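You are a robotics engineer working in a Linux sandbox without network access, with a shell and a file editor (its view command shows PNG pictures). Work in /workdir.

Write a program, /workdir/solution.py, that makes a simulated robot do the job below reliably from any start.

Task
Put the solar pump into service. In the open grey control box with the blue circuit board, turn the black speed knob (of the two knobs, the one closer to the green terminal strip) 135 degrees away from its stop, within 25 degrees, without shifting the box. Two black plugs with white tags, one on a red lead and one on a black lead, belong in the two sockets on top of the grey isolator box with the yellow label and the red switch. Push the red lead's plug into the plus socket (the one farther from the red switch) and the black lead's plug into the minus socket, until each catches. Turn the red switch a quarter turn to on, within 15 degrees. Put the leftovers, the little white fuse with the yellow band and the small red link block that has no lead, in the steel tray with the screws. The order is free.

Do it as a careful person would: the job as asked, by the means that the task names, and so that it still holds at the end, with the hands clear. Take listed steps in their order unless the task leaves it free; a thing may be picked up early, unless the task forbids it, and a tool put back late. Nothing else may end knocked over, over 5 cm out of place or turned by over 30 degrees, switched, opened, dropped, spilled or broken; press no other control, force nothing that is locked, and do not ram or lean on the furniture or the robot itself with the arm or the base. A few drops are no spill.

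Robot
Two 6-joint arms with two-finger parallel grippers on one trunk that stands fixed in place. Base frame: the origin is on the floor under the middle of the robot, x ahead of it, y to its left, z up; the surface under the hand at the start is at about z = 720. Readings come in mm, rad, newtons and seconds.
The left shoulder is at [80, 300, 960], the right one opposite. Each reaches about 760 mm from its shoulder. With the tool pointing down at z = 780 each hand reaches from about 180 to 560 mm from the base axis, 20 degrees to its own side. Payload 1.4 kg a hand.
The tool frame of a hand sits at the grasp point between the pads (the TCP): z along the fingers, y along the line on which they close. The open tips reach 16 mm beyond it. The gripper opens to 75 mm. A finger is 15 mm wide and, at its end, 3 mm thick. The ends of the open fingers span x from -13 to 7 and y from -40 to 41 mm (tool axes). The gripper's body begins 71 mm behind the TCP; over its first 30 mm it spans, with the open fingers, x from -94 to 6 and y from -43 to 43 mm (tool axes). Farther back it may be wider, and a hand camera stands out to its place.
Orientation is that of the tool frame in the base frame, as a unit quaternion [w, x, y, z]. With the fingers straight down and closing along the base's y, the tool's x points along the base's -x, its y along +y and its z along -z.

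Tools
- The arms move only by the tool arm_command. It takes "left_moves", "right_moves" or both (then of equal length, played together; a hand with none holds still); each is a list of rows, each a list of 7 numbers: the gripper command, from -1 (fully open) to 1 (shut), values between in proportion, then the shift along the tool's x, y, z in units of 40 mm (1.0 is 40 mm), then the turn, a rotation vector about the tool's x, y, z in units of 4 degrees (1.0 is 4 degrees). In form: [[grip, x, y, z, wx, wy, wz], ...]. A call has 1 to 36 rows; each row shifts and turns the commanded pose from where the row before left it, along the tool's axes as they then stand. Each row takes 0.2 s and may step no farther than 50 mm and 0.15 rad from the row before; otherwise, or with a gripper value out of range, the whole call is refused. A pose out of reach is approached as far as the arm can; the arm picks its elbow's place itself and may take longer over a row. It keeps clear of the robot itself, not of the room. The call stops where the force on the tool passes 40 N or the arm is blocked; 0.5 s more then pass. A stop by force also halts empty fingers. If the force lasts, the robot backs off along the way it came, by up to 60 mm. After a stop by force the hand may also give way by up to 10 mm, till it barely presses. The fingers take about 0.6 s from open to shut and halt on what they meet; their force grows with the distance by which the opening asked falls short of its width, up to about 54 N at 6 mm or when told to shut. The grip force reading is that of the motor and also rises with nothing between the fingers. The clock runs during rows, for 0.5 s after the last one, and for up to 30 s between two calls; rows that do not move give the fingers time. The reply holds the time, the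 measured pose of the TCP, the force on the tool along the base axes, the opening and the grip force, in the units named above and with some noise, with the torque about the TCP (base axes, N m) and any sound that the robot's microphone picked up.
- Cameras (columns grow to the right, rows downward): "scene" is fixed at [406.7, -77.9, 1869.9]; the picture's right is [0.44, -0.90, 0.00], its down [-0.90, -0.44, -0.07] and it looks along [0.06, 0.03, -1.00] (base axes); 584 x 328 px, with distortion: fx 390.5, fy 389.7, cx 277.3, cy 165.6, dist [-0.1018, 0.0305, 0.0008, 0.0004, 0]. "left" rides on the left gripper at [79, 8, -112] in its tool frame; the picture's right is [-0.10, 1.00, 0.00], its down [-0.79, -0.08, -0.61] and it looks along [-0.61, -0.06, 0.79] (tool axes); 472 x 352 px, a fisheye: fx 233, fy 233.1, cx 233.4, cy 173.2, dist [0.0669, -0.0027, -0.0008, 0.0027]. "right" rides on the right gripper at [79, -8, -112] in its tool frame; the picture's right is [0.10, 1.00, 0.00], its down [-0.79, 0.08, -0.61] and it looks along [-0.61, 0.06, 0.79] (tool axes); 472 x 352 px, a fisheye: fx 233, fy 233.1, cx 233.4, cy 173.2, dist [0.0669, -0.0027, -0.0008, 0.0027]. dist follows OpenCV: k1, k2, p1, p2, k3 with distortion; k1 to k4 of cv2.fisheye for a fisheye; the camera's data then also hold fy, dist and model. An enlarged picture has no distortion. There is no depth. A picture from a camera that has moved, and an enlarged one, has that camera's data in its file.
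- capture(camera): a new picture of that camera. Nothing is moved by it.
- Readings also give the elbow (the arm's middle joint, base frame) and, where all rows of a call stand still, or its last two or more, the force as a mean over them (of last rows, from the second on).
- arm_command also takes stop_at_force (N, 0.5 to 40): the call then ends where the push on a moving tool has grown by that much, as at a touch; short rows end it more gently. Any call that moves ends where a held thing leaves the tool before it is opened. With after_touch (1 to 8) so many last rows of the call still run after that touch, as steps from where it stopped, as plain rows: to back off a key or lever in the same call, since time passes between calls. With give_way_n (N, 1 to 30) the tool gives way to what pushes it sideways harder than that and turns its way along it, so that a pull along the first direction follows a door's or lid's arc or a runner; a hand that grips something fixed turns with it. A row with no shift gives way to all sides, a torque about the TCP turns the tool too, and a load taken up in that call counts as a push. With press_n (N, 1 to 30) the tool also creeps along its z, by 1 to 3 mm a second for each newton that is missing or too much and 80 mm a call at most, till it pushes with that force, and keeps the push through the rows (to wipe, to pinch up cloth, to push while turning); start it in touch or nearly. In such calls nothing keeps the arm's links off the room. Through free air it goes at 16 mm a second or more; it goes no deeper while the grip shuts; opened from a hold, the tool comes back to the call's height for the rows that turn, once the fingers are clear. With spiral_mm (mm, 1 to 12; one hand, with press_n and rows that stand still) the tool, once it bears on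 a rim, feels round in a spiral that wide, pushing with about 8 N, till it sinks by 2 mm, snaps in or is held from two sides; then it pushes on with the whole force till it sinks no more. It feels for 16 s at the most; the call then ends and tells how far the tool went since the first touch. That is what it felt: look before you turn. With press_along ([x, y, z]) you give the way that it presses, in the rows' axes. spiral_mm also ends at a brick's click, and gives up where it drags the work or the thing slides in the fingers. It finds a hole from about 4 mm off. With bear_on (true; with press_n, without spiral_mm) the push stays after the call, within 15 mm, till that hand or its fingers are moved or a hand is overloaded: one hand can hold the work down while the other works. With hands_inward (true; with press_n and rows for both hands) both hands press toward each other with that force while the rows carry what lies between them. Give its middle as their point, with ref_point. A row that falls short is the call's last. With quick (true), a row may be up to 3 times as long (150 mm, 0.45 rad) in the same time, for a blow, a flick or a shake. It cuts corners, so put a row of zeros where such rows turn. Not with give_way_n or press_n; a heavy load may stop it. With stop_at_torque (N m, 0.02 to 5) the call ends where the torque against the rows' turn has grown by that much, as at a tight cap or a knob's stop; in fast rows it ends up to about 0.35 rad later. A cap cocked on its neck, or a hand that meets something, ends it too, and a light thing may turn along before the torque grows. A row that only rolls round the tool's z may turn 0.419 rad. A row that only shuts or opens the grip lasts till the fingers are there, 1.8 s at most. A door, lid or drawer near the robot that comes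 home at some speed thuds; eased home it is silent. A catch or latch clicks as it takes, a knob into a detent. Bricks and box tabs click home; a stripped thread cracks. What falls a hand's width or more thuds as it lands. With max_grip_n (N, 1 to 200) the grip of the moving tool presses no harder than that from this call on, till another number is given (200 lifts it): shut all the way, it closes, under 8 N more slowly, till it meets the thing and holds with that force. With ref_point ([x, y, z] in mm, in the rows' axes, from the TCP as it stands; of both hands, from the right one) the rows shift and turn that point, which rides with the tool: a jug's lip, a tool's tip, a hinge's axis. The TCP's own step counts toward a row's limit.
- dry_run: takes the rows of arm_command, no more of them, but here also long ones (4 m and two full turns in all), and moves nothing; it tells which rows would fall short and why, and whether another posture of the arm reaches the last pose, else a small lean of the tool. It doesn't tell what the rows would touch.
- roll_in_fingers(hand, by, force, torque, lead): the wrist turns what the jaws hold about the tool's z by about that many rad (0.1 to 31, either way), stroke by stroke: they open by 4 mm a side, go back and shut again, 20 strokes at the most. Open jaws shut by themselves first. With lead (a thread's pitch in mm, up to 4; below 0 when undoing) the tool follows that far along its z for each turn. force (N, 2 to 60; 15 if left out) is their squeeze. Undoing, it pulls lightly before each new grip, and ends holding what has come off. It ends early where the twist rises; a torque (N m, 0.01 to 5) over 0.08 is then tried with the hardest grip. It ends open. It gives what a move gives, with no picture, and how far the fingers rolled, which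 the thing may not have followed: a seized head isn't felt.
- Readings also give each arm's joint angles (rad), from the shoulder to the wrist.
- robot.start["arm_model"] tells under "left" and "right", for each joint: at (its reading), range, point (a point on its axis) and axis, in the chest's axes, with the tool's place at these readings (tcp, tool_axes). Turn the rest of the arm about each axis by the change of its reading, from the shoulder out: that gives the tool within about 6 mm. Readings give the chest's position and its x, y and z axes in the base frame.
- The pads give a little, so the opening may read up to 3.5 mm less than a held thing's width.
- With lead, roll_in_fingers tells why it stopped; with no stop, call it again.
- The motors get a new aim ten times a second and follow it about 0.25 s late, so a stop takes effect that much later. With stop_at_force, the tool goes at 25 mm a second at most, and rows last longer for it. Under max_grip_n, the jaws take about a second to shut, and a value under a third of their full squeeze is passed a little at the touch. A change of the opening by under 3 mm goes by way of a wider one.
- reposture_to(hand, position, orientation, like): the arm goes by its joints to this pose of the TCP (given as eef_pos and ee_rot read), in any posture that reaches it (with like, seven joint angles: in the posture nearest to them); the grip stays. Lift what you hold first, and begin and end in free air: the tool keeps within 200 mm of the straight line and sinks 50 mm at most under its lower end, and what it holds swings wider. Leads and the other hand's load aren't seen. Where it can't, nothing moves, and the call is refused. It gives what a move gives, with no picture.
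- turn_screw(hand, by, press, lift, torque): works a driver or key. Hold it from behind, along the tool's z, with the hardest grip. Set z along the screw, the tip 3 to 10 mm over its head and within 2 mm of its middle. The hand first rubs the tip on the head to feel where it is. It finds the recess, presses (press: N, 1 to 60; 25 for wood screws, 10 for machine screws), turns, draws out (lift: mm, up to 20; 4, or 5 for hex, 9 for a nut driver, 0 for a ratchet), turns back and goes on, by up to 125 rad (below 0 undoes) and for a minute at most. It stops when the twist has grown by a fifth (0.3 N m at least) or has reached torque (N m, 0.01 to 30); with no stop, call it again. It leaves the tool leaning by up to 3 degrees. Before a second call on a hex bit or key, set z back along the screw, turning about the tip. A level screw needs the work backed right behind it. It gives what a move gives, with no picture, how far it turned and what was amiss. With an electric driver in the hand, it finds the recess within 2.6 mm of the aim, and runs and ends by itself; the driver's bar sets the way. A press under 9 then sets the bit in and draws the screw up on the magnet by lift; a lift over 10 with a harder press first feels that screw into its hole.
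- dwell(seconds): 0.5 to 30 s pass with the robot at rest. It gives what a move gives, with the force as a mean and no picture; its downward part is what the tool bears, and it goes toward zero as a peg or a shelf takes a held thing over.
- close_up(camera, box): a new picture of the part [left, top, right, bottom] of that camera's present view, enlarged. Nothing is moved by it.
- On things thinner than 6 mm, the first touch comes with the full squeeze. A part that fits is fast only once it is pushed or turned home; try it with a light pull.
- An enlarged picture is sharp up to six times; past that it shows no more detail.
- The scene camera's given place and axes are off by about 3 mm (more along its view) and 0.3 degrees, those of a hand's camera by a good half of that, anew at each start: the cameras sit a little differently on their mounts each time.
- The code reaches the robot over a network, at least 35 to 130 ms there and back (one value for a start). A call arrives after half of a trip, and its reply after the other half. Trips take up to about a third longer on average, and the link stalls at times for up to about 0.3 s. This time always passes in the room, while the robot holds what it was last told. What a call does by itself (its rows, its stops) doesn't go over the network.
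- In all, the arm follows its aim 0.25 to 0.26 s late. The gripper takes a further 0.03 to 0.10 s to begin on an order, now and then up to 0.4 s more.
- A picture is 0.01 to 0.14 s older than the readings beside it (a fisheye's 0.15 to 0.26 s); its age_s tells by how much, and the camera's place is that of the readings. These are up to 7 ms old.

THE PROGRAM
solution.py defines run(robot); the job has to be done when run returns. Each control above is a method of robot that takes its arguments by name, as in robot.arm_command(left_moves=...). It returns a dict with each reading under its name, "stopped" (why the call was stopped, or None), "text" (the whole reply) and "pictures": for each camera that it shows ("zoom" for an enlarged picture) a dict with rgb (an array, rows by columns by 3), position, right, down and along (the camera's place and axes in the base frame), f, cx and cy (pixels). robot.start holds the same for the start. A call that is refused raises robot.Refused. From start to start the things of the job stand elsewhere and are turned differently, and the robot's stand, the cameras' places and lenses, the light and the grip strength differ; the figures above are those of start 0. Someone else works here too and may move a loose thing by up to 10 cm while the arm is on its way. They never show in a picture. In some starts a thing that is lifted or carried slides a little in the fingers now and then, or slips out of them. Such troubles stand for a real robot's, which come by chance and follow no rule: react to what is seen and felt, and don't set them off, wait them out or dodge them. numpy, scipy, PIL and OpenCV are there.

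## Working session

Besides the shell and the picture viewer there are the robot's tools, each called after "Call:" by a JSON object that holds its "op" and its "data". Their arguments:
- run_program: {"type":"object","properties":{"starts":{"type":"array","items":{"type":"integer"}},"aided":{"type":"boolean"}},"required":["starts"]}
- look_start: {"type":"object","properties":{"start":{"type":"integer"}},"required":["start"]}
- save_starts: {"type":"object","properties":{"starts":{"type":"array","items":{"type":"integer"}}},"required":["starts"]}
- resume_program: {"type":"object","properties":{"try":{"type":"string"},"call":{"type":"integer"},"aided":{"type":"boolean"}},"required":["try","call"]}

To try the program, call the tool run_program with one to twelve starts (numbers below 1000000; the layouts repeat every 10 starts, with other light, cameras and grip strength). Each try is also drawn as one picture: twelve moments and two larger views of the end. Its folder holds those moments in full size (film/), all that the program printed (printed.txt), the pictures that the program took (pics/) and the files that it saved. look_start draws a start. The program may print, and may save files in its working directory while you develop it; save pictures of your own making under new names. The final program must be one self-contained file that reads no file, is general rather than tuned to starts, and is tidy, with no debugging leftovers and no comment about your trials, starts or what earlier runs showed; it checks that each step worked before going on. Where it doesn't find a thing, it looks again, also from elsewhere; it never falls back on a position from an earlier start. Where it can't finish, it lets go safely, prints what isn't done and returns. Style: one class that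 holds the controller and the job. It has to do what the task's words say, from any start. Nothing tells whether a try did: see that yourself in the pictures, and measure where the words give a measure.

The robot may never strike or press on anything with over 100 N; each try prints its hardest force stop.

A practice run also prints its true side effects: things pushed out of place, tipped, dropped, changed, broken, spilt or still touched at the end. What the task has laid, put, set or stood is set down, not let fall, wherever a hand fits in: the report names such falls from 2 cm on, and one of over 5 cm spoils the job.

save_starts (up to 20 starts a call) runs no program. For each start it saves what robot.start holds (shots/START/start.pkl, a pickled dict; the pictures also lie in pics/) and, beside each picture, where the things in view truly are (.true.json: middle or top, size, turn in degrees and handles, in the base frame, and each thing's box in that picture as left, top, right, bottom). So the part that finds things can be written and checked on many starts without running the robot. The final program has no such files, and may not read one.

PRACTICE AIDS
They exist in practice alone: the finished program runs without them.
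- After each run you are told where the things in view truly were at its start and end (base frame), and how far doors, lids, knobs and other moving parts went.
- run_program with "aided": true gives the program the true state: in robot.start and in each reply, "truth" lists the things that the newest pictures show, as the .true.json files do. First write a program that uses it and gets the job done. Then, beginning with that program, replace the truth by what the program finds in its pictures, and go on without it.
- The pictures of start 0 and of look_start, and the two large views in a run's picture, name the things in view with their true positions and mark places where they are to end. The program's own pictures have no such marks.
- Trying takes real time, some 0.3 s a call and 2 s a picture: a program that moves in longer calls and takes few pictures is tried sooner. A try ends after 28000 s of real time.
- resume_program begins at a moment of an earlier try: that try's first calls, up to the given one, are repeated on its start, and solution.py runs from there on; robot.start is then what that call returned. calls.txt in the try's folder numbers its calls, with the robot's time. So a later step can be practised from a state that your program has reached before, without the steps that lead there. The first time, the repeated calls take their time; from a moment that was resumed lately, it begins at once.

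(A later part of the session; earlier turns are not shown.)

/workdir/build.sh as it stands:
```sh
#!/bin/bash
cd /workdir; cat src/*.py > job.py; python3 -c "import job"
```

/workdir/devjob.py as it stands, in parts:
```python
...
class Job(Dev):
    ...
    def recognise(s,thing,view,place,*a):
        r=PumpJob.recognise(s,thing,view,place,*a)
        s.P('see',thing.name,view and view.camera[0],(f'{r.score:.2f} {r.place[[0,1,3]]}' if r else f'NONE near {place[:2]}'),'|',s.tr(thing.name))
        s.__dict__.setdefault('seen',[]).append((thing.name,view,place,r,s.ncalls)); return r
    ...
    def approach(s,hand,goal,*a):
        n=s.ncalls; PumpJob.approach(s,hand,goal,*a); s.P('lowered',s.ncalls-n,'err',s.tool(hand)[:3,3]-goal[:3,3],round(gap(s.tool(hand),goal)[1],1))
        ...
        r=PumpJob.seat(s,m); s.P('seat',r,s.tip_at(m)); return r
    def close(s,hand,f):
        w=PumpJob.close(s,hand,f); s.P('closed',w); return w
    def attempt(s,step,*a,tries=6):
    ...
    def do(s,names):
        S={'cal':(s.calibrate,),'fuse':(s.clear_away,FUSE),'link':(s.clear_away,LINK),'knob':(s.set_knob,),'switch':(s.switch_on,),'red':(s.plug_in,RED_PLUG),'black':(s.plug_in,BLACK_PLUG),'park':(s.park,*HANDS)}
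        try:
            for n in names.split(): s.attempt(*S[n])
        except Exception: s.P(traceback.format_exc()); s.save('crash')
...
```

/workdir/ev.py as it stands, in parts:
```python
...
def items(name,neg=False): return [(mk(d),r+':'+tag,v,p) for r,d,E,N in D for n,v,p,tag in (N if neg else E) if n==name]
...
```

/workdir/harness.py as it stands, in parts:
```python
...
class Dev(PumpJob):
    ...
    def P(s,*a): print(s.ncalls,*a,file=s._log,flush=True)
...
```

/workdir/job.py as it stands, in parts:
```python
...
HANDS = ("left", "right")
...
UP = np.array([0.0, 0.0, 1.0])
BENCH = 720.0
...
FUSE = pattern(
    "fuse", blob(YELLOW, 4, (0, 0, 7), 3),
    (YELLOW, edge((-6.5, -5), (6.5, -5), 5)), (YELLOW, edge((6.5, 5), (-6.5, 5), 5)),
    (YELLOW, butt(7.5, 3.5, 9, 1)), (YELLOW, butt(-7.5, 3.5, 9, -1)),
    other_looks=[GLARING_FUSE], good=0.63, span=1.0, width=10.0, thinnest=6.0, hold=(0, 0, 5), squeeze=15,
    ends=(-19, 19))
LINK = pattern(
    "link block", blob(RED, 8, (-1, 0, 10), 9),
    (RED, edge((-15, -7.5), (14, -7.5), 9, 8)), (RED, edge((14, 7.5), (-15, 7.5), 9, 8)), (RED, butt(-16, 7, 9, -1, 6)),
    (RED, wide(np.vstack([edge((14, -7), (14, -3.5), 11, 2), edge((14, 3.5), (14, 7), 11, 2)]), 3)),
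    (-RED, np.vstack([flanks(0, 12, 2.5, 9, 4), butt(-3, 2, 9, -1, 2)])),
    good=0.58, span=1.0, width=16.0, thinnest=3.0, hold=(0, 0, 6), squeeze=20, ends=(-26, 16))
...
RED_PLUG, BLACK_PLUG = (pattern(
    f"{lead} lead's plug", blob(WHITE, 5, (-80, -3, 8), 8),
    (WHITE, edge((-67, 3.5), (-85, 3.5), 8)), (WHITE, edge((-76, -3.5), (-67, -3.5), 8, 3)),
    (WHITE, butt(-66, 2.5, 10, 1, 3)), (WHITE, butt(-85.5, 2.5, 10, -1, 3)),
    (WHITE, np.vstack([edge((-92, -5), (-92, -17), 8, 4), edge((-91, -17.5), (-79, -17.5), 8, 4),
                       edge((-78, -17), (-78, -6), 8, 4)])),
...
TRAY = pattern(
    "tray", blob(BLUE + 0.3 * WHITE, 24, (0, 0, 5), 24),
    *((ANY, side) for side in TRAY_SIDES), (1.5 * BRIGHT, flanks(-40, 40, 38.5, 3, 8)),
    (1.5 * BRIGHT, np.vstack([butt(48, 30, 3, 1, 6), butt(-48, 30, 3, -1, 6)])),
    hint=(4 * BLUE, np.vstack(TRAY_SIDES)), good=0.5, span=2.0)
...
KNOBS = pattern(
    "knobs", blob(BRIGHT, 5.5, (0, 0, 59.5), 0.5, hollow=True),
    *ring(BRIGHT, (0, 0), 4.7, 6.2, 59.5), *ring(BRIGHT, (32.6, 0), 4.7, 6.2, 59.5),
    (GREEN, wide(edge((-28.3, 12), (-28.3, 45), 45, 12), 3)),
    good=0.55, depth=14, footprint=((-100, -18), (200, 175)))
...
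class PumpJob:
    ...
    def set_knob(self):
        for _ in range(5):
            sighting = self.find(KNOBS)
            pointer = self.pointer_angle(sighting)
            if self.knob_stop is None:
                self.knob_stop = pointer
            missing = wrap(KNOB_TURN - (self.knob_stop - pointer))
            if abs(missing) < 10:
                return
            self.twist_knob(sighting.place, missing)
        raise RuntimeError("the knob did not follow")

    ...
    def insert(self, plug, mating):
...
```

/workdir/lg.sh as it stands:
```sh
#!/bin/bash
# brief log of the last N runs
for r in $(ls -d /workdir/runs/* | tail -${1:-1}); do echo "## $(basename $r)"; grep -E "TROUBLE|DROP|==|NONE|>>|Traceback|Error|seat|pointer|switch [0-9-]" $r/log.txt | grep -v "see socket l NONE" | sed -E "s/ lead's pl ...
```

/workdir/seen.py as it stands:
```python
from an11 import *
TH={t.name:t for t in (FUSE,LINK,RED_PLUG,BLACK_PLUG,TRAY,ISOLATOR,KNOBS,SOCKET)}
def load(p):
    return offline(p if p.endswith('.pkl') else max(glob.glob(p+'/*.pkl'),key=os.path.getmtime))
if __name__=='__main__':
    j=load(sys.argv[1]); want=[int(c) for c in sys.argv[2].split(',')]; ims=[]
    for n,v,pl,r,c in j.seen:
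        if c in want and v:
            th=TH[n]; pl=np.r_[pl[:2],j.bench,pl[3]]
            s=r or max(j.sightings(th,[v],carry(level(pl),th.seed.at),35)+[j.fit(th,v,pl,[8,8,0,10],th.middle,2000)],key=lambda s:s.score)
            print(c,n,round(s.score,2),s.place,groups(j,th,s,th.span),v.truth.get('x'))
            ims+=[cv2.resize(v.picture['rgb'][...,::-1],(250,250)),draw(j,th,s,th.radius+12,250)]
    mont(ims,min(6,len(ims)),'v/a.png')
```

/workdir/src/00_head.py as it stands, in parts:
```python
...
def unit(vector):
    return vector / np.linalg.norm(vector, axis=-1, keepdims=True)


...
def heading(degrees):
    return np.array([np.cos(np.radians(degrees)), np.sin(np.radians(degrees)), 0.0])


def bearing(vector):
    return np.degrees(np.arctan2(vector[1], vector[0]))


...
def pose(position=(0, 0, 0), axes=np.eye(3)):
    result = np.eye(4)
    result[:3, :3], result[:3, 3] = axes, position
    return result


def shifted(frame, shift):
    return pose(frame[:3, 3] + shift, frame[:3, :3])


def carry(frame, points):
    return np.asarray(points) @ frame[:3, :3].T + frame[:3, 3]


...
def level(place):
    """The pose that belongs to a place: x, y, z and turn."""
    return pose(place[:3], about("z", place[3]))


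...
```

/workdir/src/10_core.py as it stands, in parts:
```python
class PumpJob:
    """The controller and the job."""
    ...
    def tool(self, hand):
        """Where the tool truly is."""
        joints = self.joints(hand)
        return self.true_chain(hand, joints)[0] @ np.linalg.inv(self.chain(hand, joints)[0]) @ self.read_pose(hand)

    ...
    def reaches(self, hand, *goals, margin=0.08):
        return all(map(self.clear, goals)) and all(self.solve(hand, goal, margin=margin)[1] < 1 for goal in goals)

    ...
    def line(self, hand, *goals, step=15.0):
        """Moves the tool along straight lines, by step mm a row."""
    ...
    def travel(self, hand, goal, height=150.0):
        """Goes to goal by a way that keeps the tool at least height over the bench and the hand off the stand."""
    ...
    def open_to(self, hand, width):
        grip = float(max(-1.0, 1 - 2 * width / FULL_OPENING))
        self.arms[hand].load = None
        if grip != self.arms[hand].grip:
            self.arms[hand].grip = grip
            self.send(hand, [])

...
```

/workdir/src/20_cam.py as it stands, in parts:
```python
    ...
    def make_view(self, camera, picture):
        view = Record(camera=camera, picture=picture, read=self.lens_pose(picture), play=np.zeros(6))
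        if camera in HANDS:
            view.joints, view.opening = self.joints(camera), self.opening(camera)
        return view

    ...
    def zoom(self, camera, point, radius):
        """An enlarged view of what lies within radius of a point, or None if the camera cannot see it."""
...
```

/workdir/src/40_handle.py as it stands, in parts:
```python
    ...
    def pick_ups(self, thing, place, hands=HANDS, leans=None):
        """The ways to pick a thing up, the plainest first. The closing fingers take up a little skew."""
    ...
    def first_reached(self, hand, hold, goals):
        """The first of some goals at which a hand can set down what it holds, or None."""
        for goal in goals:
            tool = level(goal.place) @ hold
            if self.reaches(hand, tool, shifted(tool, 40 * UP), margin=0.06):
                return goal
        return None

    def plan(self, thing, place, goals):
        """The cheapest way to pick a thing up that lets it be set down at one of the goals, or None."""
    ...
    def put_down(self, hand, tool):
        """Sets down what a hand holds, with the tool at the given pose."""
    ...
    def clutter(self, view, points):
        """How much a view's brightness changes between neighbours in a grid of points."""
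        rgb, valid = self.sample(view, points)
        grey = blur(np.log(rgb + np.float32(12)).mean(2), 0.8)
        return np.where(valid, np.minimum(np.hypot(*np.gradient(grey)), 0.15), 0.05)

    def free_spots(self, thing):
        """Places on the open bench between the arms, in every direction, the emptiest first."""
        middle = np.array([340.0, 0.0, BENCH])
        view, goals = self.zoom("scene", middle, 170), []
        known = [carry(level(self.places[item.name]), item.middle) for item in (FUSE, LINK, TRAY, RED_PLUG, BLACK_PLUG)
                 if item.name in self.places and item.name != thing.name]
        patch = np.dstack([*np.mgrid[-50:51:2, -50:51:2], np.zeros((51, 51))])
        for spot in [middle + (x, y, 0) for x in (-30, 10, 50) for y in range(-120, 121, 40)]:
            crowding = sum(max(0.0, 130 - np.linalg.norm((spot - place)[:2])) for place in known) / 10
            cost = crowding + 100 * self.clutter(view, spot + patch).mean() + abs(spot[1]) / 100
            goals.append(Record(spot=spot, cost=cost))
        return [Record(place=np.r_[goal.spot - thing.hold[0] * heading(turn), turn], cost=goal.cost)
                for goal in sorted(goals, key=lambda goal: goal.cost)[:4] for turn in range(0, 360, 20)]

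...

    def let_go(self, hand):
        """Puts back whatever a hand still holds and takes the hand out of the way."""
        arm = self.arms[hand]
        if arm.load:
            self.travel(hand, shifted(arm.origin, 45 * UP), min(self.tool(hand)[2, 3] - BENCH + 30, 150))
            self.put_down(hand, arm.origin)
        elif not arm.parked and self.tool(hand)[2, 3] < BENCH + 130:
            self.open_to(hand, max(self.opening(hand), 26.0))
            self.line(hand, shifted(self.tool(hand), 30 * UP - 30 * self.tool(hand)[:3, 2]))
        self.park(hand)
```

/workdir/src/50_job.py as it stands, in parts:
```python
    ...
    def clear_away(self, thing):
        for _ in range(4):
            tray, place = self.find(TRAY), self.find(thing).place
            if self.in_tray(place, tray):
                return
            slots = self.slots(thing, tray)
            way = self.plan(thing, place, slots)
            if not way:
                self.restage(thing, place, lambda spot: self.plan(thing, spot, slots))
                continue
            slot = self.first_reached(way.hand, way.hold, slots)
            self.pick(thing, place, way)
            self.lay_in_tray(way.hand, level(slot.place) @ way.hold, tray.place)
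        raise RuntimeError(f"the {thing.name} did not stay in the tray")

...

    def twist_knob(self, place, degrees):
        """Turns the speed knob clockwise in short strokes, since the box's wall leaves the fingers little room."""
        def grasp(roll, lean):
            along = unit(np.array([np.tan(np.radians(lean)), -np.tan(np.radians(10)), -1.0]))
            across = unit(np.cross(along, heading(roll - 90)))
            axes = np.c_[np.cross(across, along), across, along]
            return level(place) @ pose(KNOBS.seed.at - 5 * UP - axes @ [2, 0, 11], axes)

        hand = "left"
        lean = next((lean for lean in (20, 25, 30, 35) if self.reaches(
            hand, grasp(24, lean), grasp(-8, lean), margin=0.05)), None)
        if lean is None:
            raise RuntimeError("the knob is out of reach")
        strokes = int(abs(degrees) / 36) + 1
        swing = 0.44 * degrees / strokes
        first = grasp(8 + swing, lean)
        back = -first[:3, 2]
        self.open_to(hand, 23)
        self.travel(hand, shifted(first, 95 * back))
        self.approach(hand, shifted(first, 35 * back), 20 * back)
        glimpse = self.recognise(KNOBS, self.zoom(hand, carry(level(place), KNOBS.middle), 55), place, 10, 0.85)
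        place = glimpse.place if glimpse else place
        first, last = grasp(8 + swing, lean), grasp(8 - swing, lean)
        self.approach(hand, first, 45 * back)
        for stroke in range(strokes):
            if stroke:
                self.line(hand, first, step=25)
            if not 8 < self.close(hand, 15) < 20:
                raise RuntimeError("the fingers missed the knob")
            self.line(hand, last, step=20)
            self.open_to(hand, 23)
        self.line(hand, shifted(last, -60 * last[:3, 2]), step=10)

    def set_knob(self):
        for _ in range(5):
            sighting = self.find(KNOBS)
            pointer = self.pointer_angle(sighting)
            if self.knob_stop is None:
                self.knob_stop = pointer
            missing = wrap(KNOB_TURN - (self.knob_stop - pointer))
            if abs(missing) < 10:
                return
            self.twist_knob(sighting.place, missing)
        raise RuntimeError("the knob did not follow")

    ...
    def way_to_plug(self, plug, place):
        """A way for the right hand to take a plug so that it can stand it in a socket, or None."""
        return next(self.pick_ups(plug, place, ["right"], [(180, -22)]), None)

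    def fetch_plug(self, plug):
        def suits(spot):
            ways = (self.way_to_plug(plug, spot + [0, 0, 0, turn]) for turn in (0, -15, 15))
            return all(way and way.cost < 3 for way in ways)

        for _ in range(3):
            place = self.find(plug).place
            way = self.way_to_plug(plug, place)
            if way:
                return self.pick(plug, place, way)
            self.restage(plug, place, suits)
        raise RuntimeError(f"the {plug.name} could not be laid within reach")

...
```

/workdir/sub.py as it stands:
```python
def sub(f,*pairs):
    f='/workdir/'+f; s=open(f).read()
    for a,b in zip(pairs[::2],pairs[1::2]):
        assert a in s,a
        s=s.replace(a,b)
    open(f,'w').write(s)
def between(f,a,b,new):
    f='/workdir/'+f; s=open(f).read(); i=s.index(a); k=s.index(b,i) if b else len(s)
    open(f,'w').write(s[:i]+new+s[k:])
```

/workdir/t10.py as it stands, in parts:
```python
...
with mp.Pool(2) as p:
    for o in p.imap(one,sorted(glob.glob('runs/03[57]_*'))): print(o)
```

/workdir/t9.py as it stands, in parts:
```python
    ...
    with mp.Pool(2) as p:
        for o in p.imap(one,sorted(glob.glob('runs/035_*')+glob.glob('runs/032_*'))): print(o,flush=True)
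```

```bash
cd /workdir; cat > p2.py <<'EOF'
from sub import *
between('src/50_job.py','    def twist_knob(','    def set_knob(','''    def twist_knob(self, place, degrees):
        """Turns the speed knob clockwise in short strokes, since the box's wall leaves the fingers little room.
        Each stroke begins with a new approach from above, as the arm cannot turn back precisely on the spot."""
        def grasp(roll, lean):
            along = unit(np.array([np.tan(np.radians(lean)), -np.tan(np.radians(10)), -1.0]))
            across = unit(np.cross(along, heading(roll - 90)))
            axes = np.c_[np.cross(across, along), across, along]
            return level(place) @ pose(KNOBS.seed.at - 5 * UP - axes @ [-0.5, 0, 11], axes)

        hand = "left"
        lean = next((lean for lean in (20, 25, 30, 35) if self.reaches(
            hand, grasp(15, lean), grasp(-15, lean), margin=0.05)), None)
        if lean is None:
            raise RuntimeError("the knob is out of reach")
        strokes = int(abs(degrees) / 30) + 1
        swing, back = 0.47 * degrees / strokes, -grasp(0, lean)[:3, 2]
        self.open_to(hand, 23)
        self.travel(hand, shifted(grasp(swing, lean), 95 * back))
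        self.approach(hand, shifted(grasp(swing, lean), 40 * back), 20 * back)
        glimpse = self.recognise(KNOBS, self.zoom(hand, carry(level(place), KNOBS.middle), 55), place, 10, 0.85)
        place = (glimpse.place + glimpse.seeming) / 2 if glimpse else place
        first, last = grasp(swing, lean), grasp(-swing, lean)
        for _ in range(strokes):
            self.open_to(hand, 23)
            self.approach(hand, first, 45 * back)
            if not 8 < self.close(hand, 15) < 20:
                raise RuntimeError("the fingers missed the knob")
            self.line(hand, last, step=20)
            self.open_to(hand, 20)
            self.line(hand, shifted(last, 45 * back), step=10)

''')
sub('devjob.py',"""    def close(s,hand,f):
        w=PumpJob.close(s,hand,f); s.P('closed',w); return w""","""    def close(s,hand,f):
        a=s.tool(hand); w=PumpJob.close(s,hand,f); s.P('closed',w,(np.linalg.inv(a)@s.tool(hand))[:3,3]); return w""",
"(f'{r.score:.2f} {r.place[[0,1,3]]}' if r","(f'{r.score:.2f} {r.place[[0,1,3]]} z{r.seeming[2]-r.place[2]:.1f}' if r")
EOF
python3 p2.py && ./build.sh
grep -n "black" runs/037_start43/log.txt | cut -c1-170 | head -20
cat > t11.py <<'EOF'
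from seen import *
j=load('runs/037_start43')
print({k:v.round(0).tolist() for k,v in j.places.items()})
print([np.degrees(j.arms[h].errors[:6]).round(1) for h in HANDS])
plug=BLACK_PLUG
for x in (270,310,350,390,430):
  for y in (-160,-120,-80,-40,0,40,80,120):
    o=[]
    for turn in range(0,360,20):
        spot=np.r_[np.array([x,y,720.])-plug.hold[0]*heading(turn),turn]
        w=j.way_to_plug(plug,spot); o.append('.' if not w else str(int(round(w.cost-2.2))))
    print(x,y,''.join(o),flush=True)
EOF
time python3 t11.py
```

```text
79:283 see black lead's plug l 0.69 [450.1 228.6 -95.8] | None
80:284 TROUBLE plug_in RuntimeError("the black lead's plug is out of reach")
81:289 see black lead's plug l 0.74 [445.6 225.5 -98.8] | None
82:290 TROUBLE plug_in RuntimeError("the black lead's plug is out of reach")
83:295 see black lead's plug l 0.74 [445.7 225.9 -98.7] | None
84:296 TROUBLE plug_in RuntimeError("the black lead's plug is out of reach")
85:301 see black lead's plug l 0.72 [445.4 225.7 -98.8] | None
86:302 TROUBLE plug_in RuntimeError("the black lead's plug is out of reach")
87:307 see black lead's plug l 0.69 [449.3 225.8 -96.3] | None
88:308 TROUBLE plug_in RuntimeError("the black lead's plug is out of reach")
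89:313 see black lead's plug l 0.75 [445.8 225.8 -98.6] | None
90:314 TROUBLE plug_in RuntimeError("the black lead's plug is out of reach")
91:316 == plug_in black lead's plug the black lead's plug is out of reach 203s t=737
107:351 see black lead's plug l 0.73 [446.1 228.6 -98.5] | None
108:352 TROUBLE plug_in RuntimeError("the black lead's plug is out of reach")
109:357 see black lead's plug l 0.73 [446.2 225.6 -98.6] | None
110:358 TROUBLE plug_in RuntimeError("the black lead's plug is out of reach")
111:363 see black lead's plug l 0.73 [445.4 225.8 -98.9] | None
112:364 TROUBLE plug_in RuntimeError("the black lead's plug is out of reach")
113:369 see black lead's plug l 0.69 [ 442.8  225.9 -100.7] | None
{'knobs': [591.0, 292.0, 720.0, -11.0], 'tray': [308.0, -41.0, 720.0, 97.0], 'fuse': [336.0, -61.0, 720.0, -82.0], 'link block': [331.0, -19.0, 720.0, -86.0], 'isolator': [666.0, -224.0, 720.0, 0.0], "black lead's plug": [443.0, 226.0, 720.0, -101.0]}
[array([-0.6,  0.4, -0.7,  3.7, -1.5, -1.2]), array([ 0.2, -0.5, -0.3, -5.4, -0.1, -1.1])]
270 -160 ....000000000002..
270 -120 ....200000000002..
270 -80 .....000002.2002..
270 -40 .....200005..202..
270 0 .....200025...2...
270 40 .....20002........
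270 80 ......0005........
270 120 ......0025........
310 -160 ....0000000000002.
310 -120 ....2000005.20002.
310 -80 ....200002..52002.
310 -40 .....00002...5002.
310 0 .....20005....302.
310 40 .....20025....522.
310 80 .....2002.......5.
310 120 ......005.........
350 -160 ....000005..200002
350 -120 ....200005..500000
350 -80 ....200025...30000
350 -40 2....0002....52000
350 0 2....0002.....5000
350 40 2....2005......200
350 80 2....2005......520
350 120 2....2025.......30
390 -160 ....00005...500002
390 -120 ....20005....20002
390 -80 ....20005....52000
390 -40 ....20005.....2000
390 0 .....0025.....5200
390 40 2....2025......300
390 80 2....202.......520
390 120 2....205........50
430 -160 ....0002.....20005
430 -120 ....0002.....50002
430 -80 ....2002......2002
430 -40 ....2002......5000
430 0 .....003.......200
430 40 .....005.......500
430 80 2....225........20
430 120 2....52.........53
real	0m15.904s
user	0m15.948s
sys	0m0.096s
```

```bash
cd /workdir; cat > p3.py <<'EOF'
from sub import *
between('src/40_handle.py','    def free_spots(','    def let_go(','''    def free_spots(self, thing, turn):
        """Places on the open bench between the arms, the emptiest and the least turned from a given turn first."""
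        middle = np.array([340.0, 0.0, BENCH])
        view, goals = self.zoom("scene", middle, 170), []
        known = [carry(level(self.places[item.name]), item.middle) for item in (FUSE, LINK, TRAY, RED_PLUG, BLACK_PLUG)
                 if item.name in self.places and item is not thing]
        patch = np.dstack([*np.mgrid[-50:51:2, -50:51:2], np.zeros((51, 51))])
        for spot in [middle + (x, y, 0) for x in (-30, 10, 50) for y in range(-120, 121, 40)]:
            crowding = sum(max(0.0, 130 - np.linalg.norm((spot - place)[:2])) for place in known) / 10
            cost = crowding + 100 * self.clutter(view, spot + patch).mean() + abs(spot[1]) / 100
            goals += [Record(place=np.r_[spot - thing.hold[0] * heading(turn + change), turn + change],
                             cost=cost + abs(change) / 40) for change in range(-180, 180, 20)]
        return sorted(goals, key=lambda goal: goal.cost)

    def restage(self, thing, place, rate):
        """Moves a thing to a free spot that suits the next step; rate tells what that step costs from a place."""
        ways, best, least = list(self.pick_ups(thing, place)), None, np.inf
        for goal in self.free_spots(thing, place[3]) if ways else []:
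            if goal.cost + ways[0].cost >= least:
                break
            cost = goal.cost + rate(goal.place)
            way = next((way for way in ways if cost + way.cost < least
                        and self.first_reached(way.hand, way.hold, [goal])), None)
            if way:
                best, least = (way, level(goal.place) @ way.hold), cost + way.cost
        if not best:
            raise RuntimeError(f"the {thing.name} is out of reach")
        way, tool = best
        self.pick(thing, place, way)
        self.put_down(way.hand, tool)

''')
sub('src/50_job.py',"lambda spot: self.plan(thing, spot, slots))","lambda spot: 0 if self.plan(thing, spot, slots) else np.inf)",
"""        def suits(spot):
            ways = (self.way_to_plug(plug, spot + [0, 0, 0, turn]) for turn in (0, -15, 15))
            return all(way and way.cost < 3 for way in ways)
""","""        def rate(spot):
            if not self.way_to_plug(plug, spot):
                return np.inf
            ways = [self.way_to_plug(plug, spot + [0, 0, 0, turn]) for turn in (0, -15, 15)]
            return sum(way.cost - ways[0].cost if way else 8 for way in ways) / 2 + ways[0].cost - 2
""","self.restage(plug, place, suits)","self.restage(plug, place, rate)")
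EOF
python3 p3.py && ./build.sh
cat > t12.py <<'EOF'
from seen import *
import multiprocessing as mp
class Stop(Exception): pass
def one(r):
    j=load(r); o=[r[5:],str([int(np.degrees(j.arms[h].errors[3])) for h in HANDS])]
    first=lambda name: next((x for n,v,pl,x,c in j.seen if n==name and x),None)
    sc=[v for v in j.views if v.camera=='scene']
    def zoom(cam,p,rad):
        c=[v for v in j.allviews if v.camera=='scene' and v not in sc] if 0 else []
        return j.make_view('scene',j.lenses['scene'])
    j.zoom=zoom
    for plug in (RED_PLUG,BLACK_PLUG):
        s=first(plug.name)
        if not s: continue
        j.find=lambda t: s
        got={}
        def pick(t,p,w): got['w']=w
        def put(h,tool): got['t']=tool; raise Stop
        j.pick=pick; j.put_down=put; t0=time.time(); j.places[plug.name]=s.place
        if plug is BLACK_PLUG: j.places.pop(RED_PLUG.name,None)
        try: j.fetch_plug(plug); o.append(f"{plug.lead} direct {got['w'].cost:.1f}")
        except Stop:
            F=got['t']@np.linalg.inv(got['w'].hold); pl=np.r_[F[:3,3],bearing(F[:3,0])]
            ws=[j.way_to_plug(plug,pl+[0,0,0,t]) for t in (-15,0,15)]
            o.append(f"{plug.lead} {s.place[[0,1,3]].round()} {got['w'].hand[0]}{got['w'].cost:.1f} -> {carry(F,plug.hold)[:2].round()} {pl[3]:.0f} {[w and round(w.cost-2.2) for w in ws]} {time.time()-t0:.0f}s")
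        except RuntimeError as e: o.append(str(e))
    return ' '.join(o)
with mp.Pool(2) as p:
    for o in p.imap(one,sorted(glob.glob('runs/03[57]_*')+glob.glob('runs/032_*'))): print(o,flush=True)
EOF
time python3 t12.py
```

```text
032_start13 [2, -4] red direct 4.6 black [446. 230. -98.] l0.0 -> [350. 120.] -18 [2, 0, 0] 4s
032_start15 [0, 0] red direct 4.6 black [ 487.  178. -102.] l0.0 -> [310. -80.] -102 [0, 0, 0] 2s
032_start17 [-2, -1] red direct 4.6 black [450. 228. -98.] l0.0 -> [350. -80.] -78 [0, 0, 0] 4s
032_start18 [0, -3] red direct 4.6 black [496. 228. -98.] l0.0 -> [390.   0.] -38 [0, 0, 0] 4s
032_start19 [0, 3] red direct 4.6 black [440. 230. -99.] l0.0 -> [350.   0.] -39 [0, 0, 0] 4s
032_start32 [1, 1] red direct 4.6 black [ 435.  232. -101.] l0.0 -> [350.   0.] -41 [0, 0, 0] 4s
035_start40 [1, -3] red direct 4.6 black [446. 176. -98.] l0.0 -> [350. -40.] -58 [0, 0, 0] 4s
035_start41 [0, 0] red direct 2.2 black [494. 177. -99.] l0.0 -> [390.   0.] -39 [0, 0, 0] 5s
035_start42 [1, 1] red direct 4.6 black [ 433.  231. -102.] l0.0 -> [350.   0.] -42 [0, 0, 0] 3s
035_start43 [3, -5] red direct 4.6 black [ 444.  228. -100.] l0.0 -> [350. 120.] -20 [2, 0, 0] 4s
035_start44 [0, 0] red direct 4.6 black [496. 176. -99.] l0.0 -> [390. -40.] -59 [0, 0, 0] 4s
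035_start45 [0, 0] red direct 4.6 black [498. 178. -98.] l0.0 -> [390. -40.] -58 [0, 0, 0] 4s
035_start46 [1, 0]
035_start47 [-2, -1] red direct 4.6 black [449. 228. -99.] l0.0 -> [350.   0.] -39 [0, 0, 0] 3s
037_start41 [0, 0] red direct 2.2 black [495. 178. -98.] l0.0 -> [390.   0.] -38 [0, 0, 0] 5s
037_start43 [3, -5] red direct 4.6 black [450. 229. -96.] l0.0 -> [350. 120.] -16 [2, 0, 2] 5s
037_start46 [1, 1] red direct 4.6 black [440. 176. -98.] l0.0 -> [310. -80.] -98 [0, 0, 0] 4s
037_start48 [0, -4] red direct 4.6 black [500. 225. -98.] l0.0 -> [390.  -0.] -38 [0, 0, 0] 4s
real	0m36.089s
user	1m6.975s
sys	0m2.133s
```

```bash
cd /workdir; cat > solution.py <<'EOF'
import sys; sys.path.insert(0,'/workdir')
from devjob import *
def run(robot):
    j=Job(robot); j.do('cal knob fuse link red black switch red black park')
EOF
```

```text
(no output)
```

Call:
{"op": "run_program", "data": {"starts": [41,43,45,49]}}

```text
start 41: the program ran to its end; ended at 982 s after 415 calls; force stops 0; side effects: none; picture: runs/039_start41/film.png
truly, at the start (base frame, mm): speed knob middle [642.0, 239.0, 773.0], turned to 0.0 degrees (shut 0.0, open 270.0); plus array plug middle [469.0, -21.0, 729.0], turned 0.0 degrees; array isolator box middle [730.0, -230.0, 780.0], turned -90.0 degrees; minus array plug middle [501.0, 220.0, 729.0], turned 171.0 degrees; isolator switch middle [715.0, -278.0, 794.0], turned to 0.0 degrees (shut 0.0, open 90.0); yellow-banded suspect fuse middle [410.0, -25.0, 725.0], turned -167.0 degrees; screw tray middle [222.0, -135.0, 728.0], turned -124.0 degrees; tank sensor link middle [264.0, -30.0, 727.0], turned -90.0 degrees; knurled cover screw middle [248.0, -157.0, 728.0], turned -76.0 degrees; knurled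 cover screw middle [229.0, -144.0, 728.0], turned -76.0 degrees; knurled cover screw middle [209.0, -131.0, 728.0], turned -76.0 degrees; knurled cover screw middle [190.0, -118.0, 728.0], turned -76.0 degrees; sensor gland nut middle [539.0, 276.0, 767.0], turned to 0.0 degrees (shut 0.0, open 180.0); pump gland nut middle [542.0, 307.0, 767.0], turned to 0.0 degrees (shut 0.0, open 180.0); solar gland nut middle [552.0, 342.0, 767.0], turned to 0.0 degrees (shut 0.0, open 180.0); battery gland nut middle [559.0, 366.0, 767.0], turned to 0.0 degrees (shut 0.0, open 180.0)
truly, at the end (base frame, mm): plus array plug middle [689.0, -149.0, 830.0], turned 109.0 degrees; array isolator box middle [730.0, -230.0, 780.0], turned -90.0 degrees; minus array plug middle [688.0, -194.0, 829.0], turned 103.0 degrees; isolator switch middle [716.0, -279.0, 794.0], turned to 89.5 degrees (shut 0.0, open 90.0); yellow-banded suspect fuse middle [260.0, -127.0, 729.0], turned -34.0 degrees; screw tray middle [222.0, -135.0, 728.0], turned -124.0 degrees; tank sensor link middle [218.0, -103.0, 731.0], turned -124.0 degrees; knurled cover screw middle [248.0, -157.0, 728.0], turned -76.0 degrees; knurled cover screw middle [229.0, -144.0, 728.0], turned -76.0 degrees; mode switch middle [554.0, 387.0, 778.0], turned to 0.0 degrees (shut -25.0, open 25.0)
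truly, parts that move: speed knob turns from 0 (shut) to 270 (open) degrees: 0 at the start, 0 to 148.9 on the way, 128.3 at the end; isolator switch turns from 0 (shut) to 90 (open) degrees: 0 at the start, 0 to 89.5 on the way, 89.5 at the end; sensor gland nut turns from 0 (shut) to 180 (open) degrees: 0 at the start, 0 to 0 on the way, 0 at the end; pump gland nut turns from 0 (shut) to 180 (open) degrees: 0 at the start, 0 to 0 on the way, 0 at the end; solar gland nut turns from 0 (shut) to 180 (open) degrees: 0 at the start, 0 to 0 on the way, 0 at the end; battery gland nut turns from 0 (shut) to 180 (open) degrees: 0 at the start, 0 to 0 on the way, 0 at the end; mode switch turns from -25 (shut) to 25 (open) degrees: 0 at the start, 0 to 0 on the way, 0 at the end; TANK terminal screw turns from 0 (shut) to 360 (open) degrees: 0 at the start, 0 to 0 on the way, 0 at the end

start 43: the program ran to its end; ended at 955 s after 415 calls; force stops 0; side effects: none; picture: runs/039_start43/film.png
truly, at the start (base frame, mm): speed knob middle [592.0, 289.0, 773.0], turned to 0.0 degrees (shut 0.0, open 270.0); plus array plug middle [419.0, 29.0, 729.0], turned 0.0 degrees; array isolator box middle [680.0, -180.0, 780.0], turned -90.0 degrees; minus array plug middle [451.0, 270.0, 729.0], turned 171.0 degrees; isolator switch middle [665.0, -228.0, 794.0], turned to 0.0 degrees (shut 0.0, open 90.0); yellow-banded suspect fuse middle [270.0, 142.0, 725.0], turned -86.0 degrees; screw tray middle [306.0, -44.0, 728.0], turned -173.0 degrees; tank sensor link middle [214.0, 20.0, 727.0], turned -90.0 degrees; red array lead middle [440.0, -243.0, 723.0]; terminal screwdriver middle [547.0, -137.0, 732.0], turned 2.0 degrees; P+ fork lug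 middle [475.0, -105.0, 724.0], turned 114.0 degrees; knurled cover screw middle [307.0, -78.0, 728.0], turned -124.0 degrees; black test probe middle [642.0, -399.0, 726.0], turned -90.0 degrees; black test lead middle [655.0, -346.0, 727.0]; knurled cover screw middle [304.0, -55.0, 728.0], turned -124.0 degrees; red test probe middle [642.0, -442.0, 726.0], turned -90.0 degrees
truly, at the end (base frame, mm): plus array plug middle [639.0, -98.0, 829.0], turned 113.0 degrees; array isolator box middle [680.0, -180.0, 780.0], turned -90.0 degrees; minus array plug middle [641.0, -143.0, 829.0], turned 90.0 degrees; isolator switch middle [666.0, -229.0, 794.0], turned to 89.9 degrees (shut 0.0, open 90.0); yellow-banded suspect fuse middle [326.0, -19.0, 729.0], turned -84.0 degrees; screw tray middle [306.0, -42.0, 728.0], turned -174.0 degrees; tank sensor link middle [277.0, -63.0, 732.0], turned -69.0 degrees; mode switch middle [504.0, 438.0, 778.0], turned to 0.0 degrees (shut -25.0, open 25.0); P- fork lug middle [434.0, 350.0, 724.0], turned -157.0 degrees; solar gland nut middle [500.0, 395.0, 767.0], turned to 0.0 degrees (shut 0.0, open 180.0); battery gland nut middle [508.0, 419.0, 767.0], turned to 0.0 degrees (shut 0.0, open 180.0); pump gland nut middle [490.0, 361.0, 767.0], turned to 0.0 degrees (shut 0.0, open 180.0); sealed battery No. 1 middle [480.0, -650.0, 770.0], turned -86.0 degrees; sensor gland nut middle [486.0, 330.0, 767.0], turned to 0.0 degrees (shut 0.0, open 180.0); W fork lug middle [448.0, 705.0, 724.0], turned -33.0 degrees
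truly, parts that move: speed knob turns from 0 (shut) to 270 (open) degrees: 0 at the start, 0 to 148.4 on the way, 133.1 at the end; isolator switch turns from 0 (shut) to 90 (open) degrees: 0 at the start, 0 to 89.9 on the way, 89.9 at the end; mode switch turns from -25 (shut) to 25 (open) degrees: 0 at the start, 0 to 0 on the way, 0 at the end; solar gland nut turns from 0 (shut) to 180 (open) degrees: 0 at the start, 0 to 0 on the way, 0 at the end; battery gland nut turns from 0 (shut) to 180 (open) degrees: 0 at the start, 0 to 0 on the way, 0 at the end; pump gland nut turns from 0 (shut) to 180 (open) degrees: 0 at the start, 0 to 0 on the way, 0 at the end; sensor gland nut turns from 0 (shut) to 180 (open) degrees: 0 at the start, 0 to 0 on the way, 0 at the end; TANK terminal screw turns from 0 (shut) to 360 (open) degrees: 0 at the start, 0 to 0 on the way, 0 at the end

start 45: the program ran to its end; ended at 995 s after 405 calls; force stops 0; side effects: none; picture: runs/039_start45/film.png
truly, at the start (base frame, mm): speed knob middle [642.0, 239.0, 773.0], turned to 0.0 degrees (shut 0.0, open 270.0); plus array plug middle [469.0, -21.0, 729.0], turned 0.0 degrees; array isolator box middle [730.0, -230.0, 780.0], turned -90.0 degrees; minus array plug middle [501.0, 220.0, 729.0], turned 171.0 degrees; isolator switch middle [715.0, -278.0, 794.0], turned to 0.0 degrees (shut 0.0, open 90.0); yellow-banded suspect fuse middle [205.0, 90.0, 725.0], turned -58.0 degrees; screw tray middle [197.0, -188.0, 728.0], turned 177.0 degrees; tank sensor link middle [264.0, -30.0, 727.0], turned -90.0 degrees; knurled cover screw middle [195.0, -152.0, 728.0], turned -134.0 degrees; knurled cover screw middle [194.0, -175.0, 728.0], turned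 -134.0 degrees; knurled cover screw middle [193.0, -198.0, 728.0], turned -134.0 degrees; knurled cover screw middle [192.0, -221.0, 728.0], turned -134.0 degrees; sensor gland nut middle [539.0, 276.0, 767.0], turned to 0.0 degrees (shut 0.0, open 180.0); pump gland nut middle [542.0, 307.0, 767.0], turned to 0.0 degrees (shut 0.0, open 180.0); solar gland nut middle [552.0, 342.0, 767.0], turned to 0.0 degrees (shut 0.0, open 180.0); battery gland nut middle [559.0, 366.0, 767.0], turned to 0.0 degrees (shut 0.0, open 180.0)
truly, at the end (base frame, mm): speed knob middle [639.0, 240.0, 773.0], turned to 145.2 degrees (shut 0.0, open 270.0); plus array plug middle [689.0, -148.0, 830.0], turned 110.0 degrees; array isolator box middle [730.0, -230.0, 780.0], turned -90.0 degrees; minus array plug middle [691.0, -194.0, 829.0], turned 103.0 degrees; isolator switch middle [716.0, -279.0, 794.0], turned to 90.0 degrees (shut 0.0, open 90.0); yellow-banded suspect fuse middle [220.0, -166.0, 729.0], turned -92.0 degrees; screw tray middle [197.0, -188.0, 728.0], turned 178.0 degrees; tank sensor link middle [222.0, -213.0, 731.0], turned -179.0 degrees; knurled cover screw middle [192.0, -221.0, 728.0], turned -134.0 degrees; knurled cover screw middle [193.0, -198.0, 728.0], turned -134.0 degrees; tank test switch middle [224.0, -190.0, 727.0], turned to -20.0 degrees (shut -20.0, open 20.0); knurled cover screw middle [194.0, -175.0, 728.0], turned -134.0 degrees; knurled cover screw middle [195.0, -152.0, 728.0], turned -134.0 degrees; mode switch middle [554.0, 388.0, 778.0], turned to 0.0 degrees (shut -25.0, open 25.0)
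truly, parts that move: speed knob turns from 0 (shut) to 270 (open) degrees: 0 at the start, 0 to 145.7 on the way, 145.2 at the end; isolator switch turns from 0 (shut) to 90 (open) degrees: 0 at the start, 0 to 90 on the way, 90 at the end; sensor gland nut turns from 0 (shut) to 180 (open) degrees: 0 at the start, 0 to 0 on the way, 0 at the end; pump gland nut turns from 0 (shut) to 180 (open) degrees: 0 at the start, 0 to 0 on the way, 0 at the end; solar gland nut turns from 0 (shut) to 180 (open) degrees: 0 at the start, 0 to 0 on the way, 0 at the end; battery gland nut turns from 0 (shut) to 180 (open) degrees: 0 at the start, 0 to 0 on the way, 0 at the end; mode switch turns from -25 (shut) to 25 (open) degrees: 0 at the start, 0 to 0 on the way, 0 at the end; TANK terminal screw turns from 0 (shut) to 360 (open) degrees: 0 at the start, 0 to 0 on the way, 0 at the end

start 49: the program ran to its end; ended at 990 s after 415 calls; force stops 0; side effects: none; picture: runs/039_start49/film.png
truly, at the start (base frame, mm): plus array plug middle [419.0, 29.0, 729.0], turned 0.0 degrees; array isolator box middle [680.0, -180.0, 780.0], turned -90.0 degrees; minus array plug middle [451.0, 270.0, 729.0], turned 171.0 degrees; isolator switch middle [665.0, -228.0, 794.0], turned to 0.0 degrees (shut 0.0, open 90.0); yellow-banded suspect fuse middle [260.0, 66.0, 725.0], turned -19.0 degrees; screw tray middle [278.0, -160.0, 728.0], turned -160.0 degrees; tank sensor link middle [214.0, 20.0, 727.0], turned -90.0 degrees; knurled cover screw middle [263.0, -128.0, 728.0], turned -112.0 degrees; knurled cover screw middle [270.0, -149.0, 728.0], turned -112.0 degrees; knurled cover screw middle [278.0, -171.0, 728.0], turned -112.0 degrees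; knurled cover screw middle [286.0, -193.0, 728.0], turned -112.0 degrees; solar gland nut middle [502.0, 392.0, 767.0], turned to 0.0 degrees (shut 0.0, open 180.0); battery gland nut middle [509.0, 416.0, 767.0], turned to 0.0 degrees (shut 0.0, open 180.0); pump gland nut middle [492.0, 357.0, 767.0], turned to 0.0 degrees (shut 0.0, open 180.0); sensor gland nut middle [489.0, 326.0, 767.0], turned to 0.0 degrees (shut 0.0, open 180.0); black array lead middle [417.0, 632.0, 723.0]
truly, at the end (base frame, mm): plus array plug middle [637.0, -99.0, 829.0], turned 110.0 degrees; array isolator box middle [680.0, -180.0, 780.0], turned -90.0 degrees; minus array plug middle [635.0, -145.0, 830.0], turned 109.0 degrees; isolator switch middle [666.0, -229.0, 794.0], turned to 89.2 degrees (shut 0.0, open 90.0); yellow-banded suspect fuse middle [311.0, -174.0, 729.0], turned -71.0 degrees; screw tray middle [278.0, -160.0, 728.0], turned -160.0 degrees; tank sensor link middle [294.0, -128.0, 731.0], turned 20.0 degrees; P- fork lug middle [419.0, 347.0, 724.0], turned -156.0 degrees; mode switch middle [504.0, 437.0, 778.0], turned to 0.0 degrees (shut -25.0, open 25.0); solar gland nut middle [501.0, 394.0, 767.0], turned to 0.0 degrees (shut 0.0, open 180.0); battery gland nut middle [508.0, 418.0, 767.0], turned to 0.0 degrees (shut 0.0, open 180.0); sealed battery No. 1 middle [480.0, -650.0, 770.0], turned -86.0 degrees; pump gland nut middle [490.0, 359.0, 767.0], turned to 0.0 degrees (shut 0.0, open 180.0); sensor gland nut middle [487.0, 328.0, 767.0], turned to 0.0 degrees (shut 0.0, open 180.0); knurled cover screw middle [286.0, -193.0, 728.0], turned -112.0 degrees; knurled cover screw middle [278.0, -171.0, 728.0], turned -112.0 degrees
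truly, parts that move: isolator switch turns from 0 (shut) to 90 (open) degrees: 0 at the start, 0 to 89.2 on the way, 89.2 at the end; solar gland nut turns from 0 (shut) to 180 (open) degrees: 0 at the start, 0 to 0 on the way, 0 at the end; battery gland nut turns from 0 (shut) to 180 (open) degrees: 0 at the start, 0 to 0 on the way, 0 at the end; pump gland nut turns from 0 (shut) to 180 (open) degrees: 0 at the start, 0 to 0 on the way, 0 at the end; sensor gland nut turns from 0 (shut) to 180 (open) degrees: 0 at the start, 0 to 0 on the way, 0 at the end; speed knob turns from 0 (shut) to 270 (open) degrees: 0 at the start, 0 to 149.4 on the way, 141.4 at the end; mode switch turns from -25 (shut) to 25 (open) degrees: 0 at the start, 0 to 0 on the way, 0 at the end; TANK terminal screw turns from 0 (shut) to 360 (open) degrees: 0 at the start, 0 to 0 on the way, 0 at the end
```

```bash
cd /workdir; ./lg.sh 4 90; for r in runs/039_*; do echo $r; sed -n '1,/== set_knob/p' $r/log.txt | grep -E "see knobs|closed|pointer|lowered" | sed 's/| None//; s/ None//; s/lowered //; s/see knobs l//' | tr '\n' ';' | cut -c1-1200; echo; done
```

```text
## 039_start41
78 == calibrate  ok 267s t=109;81 pointer 159 None;139 pointer 11 None;161 pointer 31 None;161 == set_knob  ok 360s t=306;200 == clear_away fuse ok 245s t=422;240 == clear_away link block ok 136s t=494;283   heard: snap;283 seat True [-0.9 -2.2 -6.2];288 == plug_in red ok 346s t=652;372   heard: snap;372 seat True [-0.6  0.3 -7.8];377 == plug_in black ok 531s t=901;383 switch 0;400   heard: click;407 switch 95;407 == switch_on  ok 68s t=959;410 == plug_in red ok 9s t=967;413 == plug_in black ok 5s t=970;415 == park  ok 10s t=982;
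## 039_start43
79 == calibrate  ok 268s t=105;82 pointer 157 None;137 pointer 11 None;158 pointer 25 None;158 == set_knob  ok 339s t=282;203 == clear_away fuse ok 288s t=421;244 == clear_away link block ok 145s t=494;287   heard: snap;287 seat True [-1.2 -1.9 -8.4];292 == plug_in red ok 326s t=645;372   heard: snap;372 seat True [-0.2 -0.4 -8.5];377 == plug_in black ok 509s t=876;383 switch 2;400   heard: click;407 switch 89;407 == switch_on  ok 72s t=933;410 == plug_in red ok 9s t=941;413 == plug_in black ok 4s t=944;415 == park  ok 10s t=955;
## 039_start45
80 == calibrate  ok 281s t=113;83 pointer 159 None;149 pointer 14 None;149 == set_knob  ok 337s t=294;179 see tray r NONE near [ 191.6 -185.9] | None;202 == clear_away fuse ok 316s t=450;246 == clear_away link block ok 156s t=533;290   heard: snap;290 seat True [-1.4 -2.  -7.7];295 == plug_in red ok 350s t=698;362   heard: snap;362 seat True [-0.3 -1.1 -7. ];367 == plug_in black ok 442s t=912;373 switch 0;391   heard: click;397 switch 93;397 == switch_on  ok 74s t=971;400 == plug_in red ok 9s t=980;403 == plug_in black ok 5s t=983;405 == park  ok 11s t=995;
## 039_start49
79 == calibrate  ok 278s t=110;82 pointer 157 None;136 pointer 11 None;159 pointer 33 None;179 pointer 21 None;179 == set_knob  ok 417s t=340;221 == clear_away fuse ok 248s t=471;259 == clear_away link block ok 134s t=543;303   heard: snap;303 seat True [-1.3  0.9 -7. ];308 == plug_in red ok 363s t=708;374   heard: snap;374 seat True [-2.5  2.3 -6.7];379 == plug_in black ok 404s t=913;385 switch 1;401   heard: click;407 switch 90;407 == switch_on  ok 67s t=968;410 == plug_in red ok 9s t=975;413 == plug_in black ok 4s t=978;415 == park  ok 11s t=990;
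runs/039_start41
81  0.88 [640.2 240.9 -11.1] z-0.1 ;81 pointer 159;89 6 err [-1.8  0.2  0.3] 0.6;91  0.64 [638.1 242.  -11. ] z-0.4 ;96 5 err [-0.9 -0.7 -0.9] 0.3;97 closed 16.5 [-0.4 -0.2  0.6];106 5 err [-2.7  1.5 -1.9] 0.5;107 closed 16.3 [-0.1 -2.   0.3];114 3 err [-2.4  0.9 -1.8] 0.6;115 closed 16.3 [-0.3 -1.2  0.3];122 3 err [ 0.3  0.5 -1.5] 0.5;123 closed 16.5 [-0.4  1.6  0.3];130 3 err [-2.7 -0.3 -1. ] 0.4;131 closed 16.5 [-0.5 -0.5  1.2];139  0.87 [638.7 242.  -11.8] z0.2 ;139 pointer 11;144 3 err [-2.1  0.2  0.1] 0.3;146  0.86 [636.3 243.4 -12. ] z4.3 ;152 6 err [-0.4  1.1  0.4] 0.1;153 closed 15.6 [-1.3 -1.7  1. ];161  0.88 [639.  242.5 -12.3] z1.3 ;161 pointer 31;

runs/039_start43
82  0.82 [592.5 291.7 -10.7] z6.9 ;82 pointer 157;88 4 err [-1.   0.7 -0.4] 0.3;90  0.54 [589.4 292.3 -10.8] z1.4 ;94 4 err [-1.9 -0.9 -1.9] 0.6;95 closed 16.3 [-0.4 -2.9 -0.4];103 4 err [-1.3  1.3 -0.2] 0.3;104 closed 16.2 [-0.2 -1.6  1.3];111 3 err [-0.3 -0.  -0.5] 0.4;112 closed 16.0 [-0.4 -0.3 -0.1];119 3 err [-0.2 -1.2  1.2] 0.1;120 closed 15.8 [-0.3  0.5  0.2];128 4 err [-2.   0.3 -0. ] 0.3;129 closed 16.3 [ 0.  -0.7  1.2];137  0.81 [590.8 293.4 -10.4] z5.9 ;137 pointer 11;144 5 err [ 0.2 -1.  -0.1] 0.3;146  0.82 [587.  293.5 -10.6] z0.7 ;149 3 err [-0.8  0.2  0.3] 0.3;150 closed 16.8 [-1.  -1.5  0.1];158  0.82 [590.4 293.6 -11.3] z7.6 ;158 pointer 25;

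runs/039_start45
83  0.87 [644.  240.9 -11.2] z-0.2 ;83 pointer 159;91 6 err [-3.6  0.1 -2. ] 0.6;93  0.63 [641.3 240.8 -10.9] z1.7 ;98 5 err [-3.1  0.3 -0.9] 0.4;99 closed 18.1 [-0.3 -0.2  0.2];109 6 err [-1.6 -0.5 -1.7] 0.4;110 closed 18.1 [ 0.2  1.1 -0.1];118 4 err [-3.1 -0.6 -1.4] 0.5;119 closed 18.1 [-0.1  0.6  0.1];129 6 err [-3.   0.8  3.2] 0.1;130 closed 17.8 [-0.8  2.9  3.6];140 6 err [-3.4 -0.1 -1. ] 0.6;141 closed 18.0 [0.1 1.5 0. ];149  0.88 [641.4 243.4 -12.7] z1.9 ;149 pointer 14;

runs/039_start49
82  0.81 [588.4 292.2 -11. ] z0.4 ;82 pointer 157;87 3 err [-0.2  1.1 -0.5] 0.3;90  0.60 [585.9 293.1 -11.2] z-0.4 ;93 3 err [-0.9  0.4 -0.1] 0.1;94 closed 16.2 [-0.7 -1.2  1.2];101 3 err [-0.9 -0.3 -0.5] 0.2;102 closed 16.2 [-0.4 -0.9  0.8];109 3 err [ 0.3 -0.1 -0. ] 0.2;110 closed 16.0 [0.1 0.5 0.1];119 5 err [-0.3  0.4  0.1] 0.1;120 closed 16.2 [0.1 0.2 0.7];127 3 err [-0.8 -0.8 -0.8] 0.2;128 closed 16.7 [-0.3  0.1  1. ];136  0.80 [587.8 292.7 -10.9] z-0.8 ;136 pointer 11;143 5 err [ 0.2  0.6 -0.2] 0.4;146  0.81 [585.1 293.5 -10.9] z0.6 ;150 4 err [-1.5  0.1 -0.3] 0.5;151 closed 16.7 [-1.9 -1.5  0.3];159  0.81 [586.8 293.8 -12.3] z1.2 ;159 pointer 33;165 4 err [-1.5 -0.1 -0.3] 0.2;167  0.63 [584.1 294.1 -11.8] z1.0 ;170 3 err [-1.5 -2.1 -0.3] 0.3;171 closed 16.0 [-1.2 -1.4 -0.4];179  0.82 [586.3 293.7 -11.4] z5.1 ;179 pointer 21;
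```

```bash
cd /workdir; python3 - <<'EOF'
from sub import *
sub('src/50_job.py','0.47 * degrees','0.43 * degrees','if abs(missing) < 10:','if abs(missing) < 14:')
EOF
./build.sh; grep -n -B8 -A6 "left the tool" runs/035_start43/log.txt | cut -c1-220 | head -40; grep -l "slipped" runs/*/log.txt; grep -c "left the tool" runs/03[1-9]*/log.txt | grep -v ":0"; awk 'length>120' job.py; sed -n 1,12p runs/039_start41/calls.txt | cut -c1-200
```

```text
28-159 saved c159
29-163 see tray r 0.84 [306.  -43.9 -81.9] | None
30-167 see link block r 0.86 [213.1  18.5  -0.4] | None
31-167 pick link block right [-0.5, 0.0, -0.87] 0
32-172 see link block r 0.89 [212.4  21.4   1.1] | None
33-178 lowered 5 err [-1.3 -0.8  2. ] 0.6
34-179 closed 14.7
35-180 picked w 14.6
36:181   >> arm_command stopped in row 3 (right hand): the held thing left the tool; the commanded pose is now the measured one
37-185 see tray r 0.83 [305.6 -43.   96.5] | None
38-185 put right [333.  -67.  727.  276.5]
39-186 TROUBLE clear_away RuntimeError('the link block slipped from the fingers')
40-193 see tray r 0.83 [304.  -42.3  97.1] | None
41-197 see link block r NONE near [333. -67.] | None
42-202 see link block r NONE near [333. -67.] | None
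runs/035_start43/log.txt
runs/032_start15/log.txt:1
runs/035_start40/log.txt:1
runs/035_start41/log.txt:9
runs/035_start43/log.txt:1
runs/035_start45/log.txt:5
runs/035_start47/log.txt:3
runs/037_start41/log.txt:6
runs/037_start48/log.txt:1
        eye = self.tool(camera) @ self.eye_in_tool(camera) if camera in HANDS else self.eye(self.make_view(camera, lens))
        rows, columns = np.nonzero((strength == cv2.dilate(strength, np.ones((2 * int(size) + 3,) * 2))) & (strength > 0))
            if self.side_fit(STANDING_PLUG, view, socket @ pose(-8 * UP, UPRIGHT), [8, 8, 0, 15])[0] > STANDING_PLUG.good:
1 3.4 s arm_command
2 7.5 s arm_command
3 7.6 s close_up
4 7.7 s close_up
5 7.8 s close_up
6 8.0 s close_up
7 8.1 s close_up
8 8.2 s close_up
9 8.3 s close_up
10 8.4 s close_up
11 8.5 s close_up
12 8.6 s close_up
```

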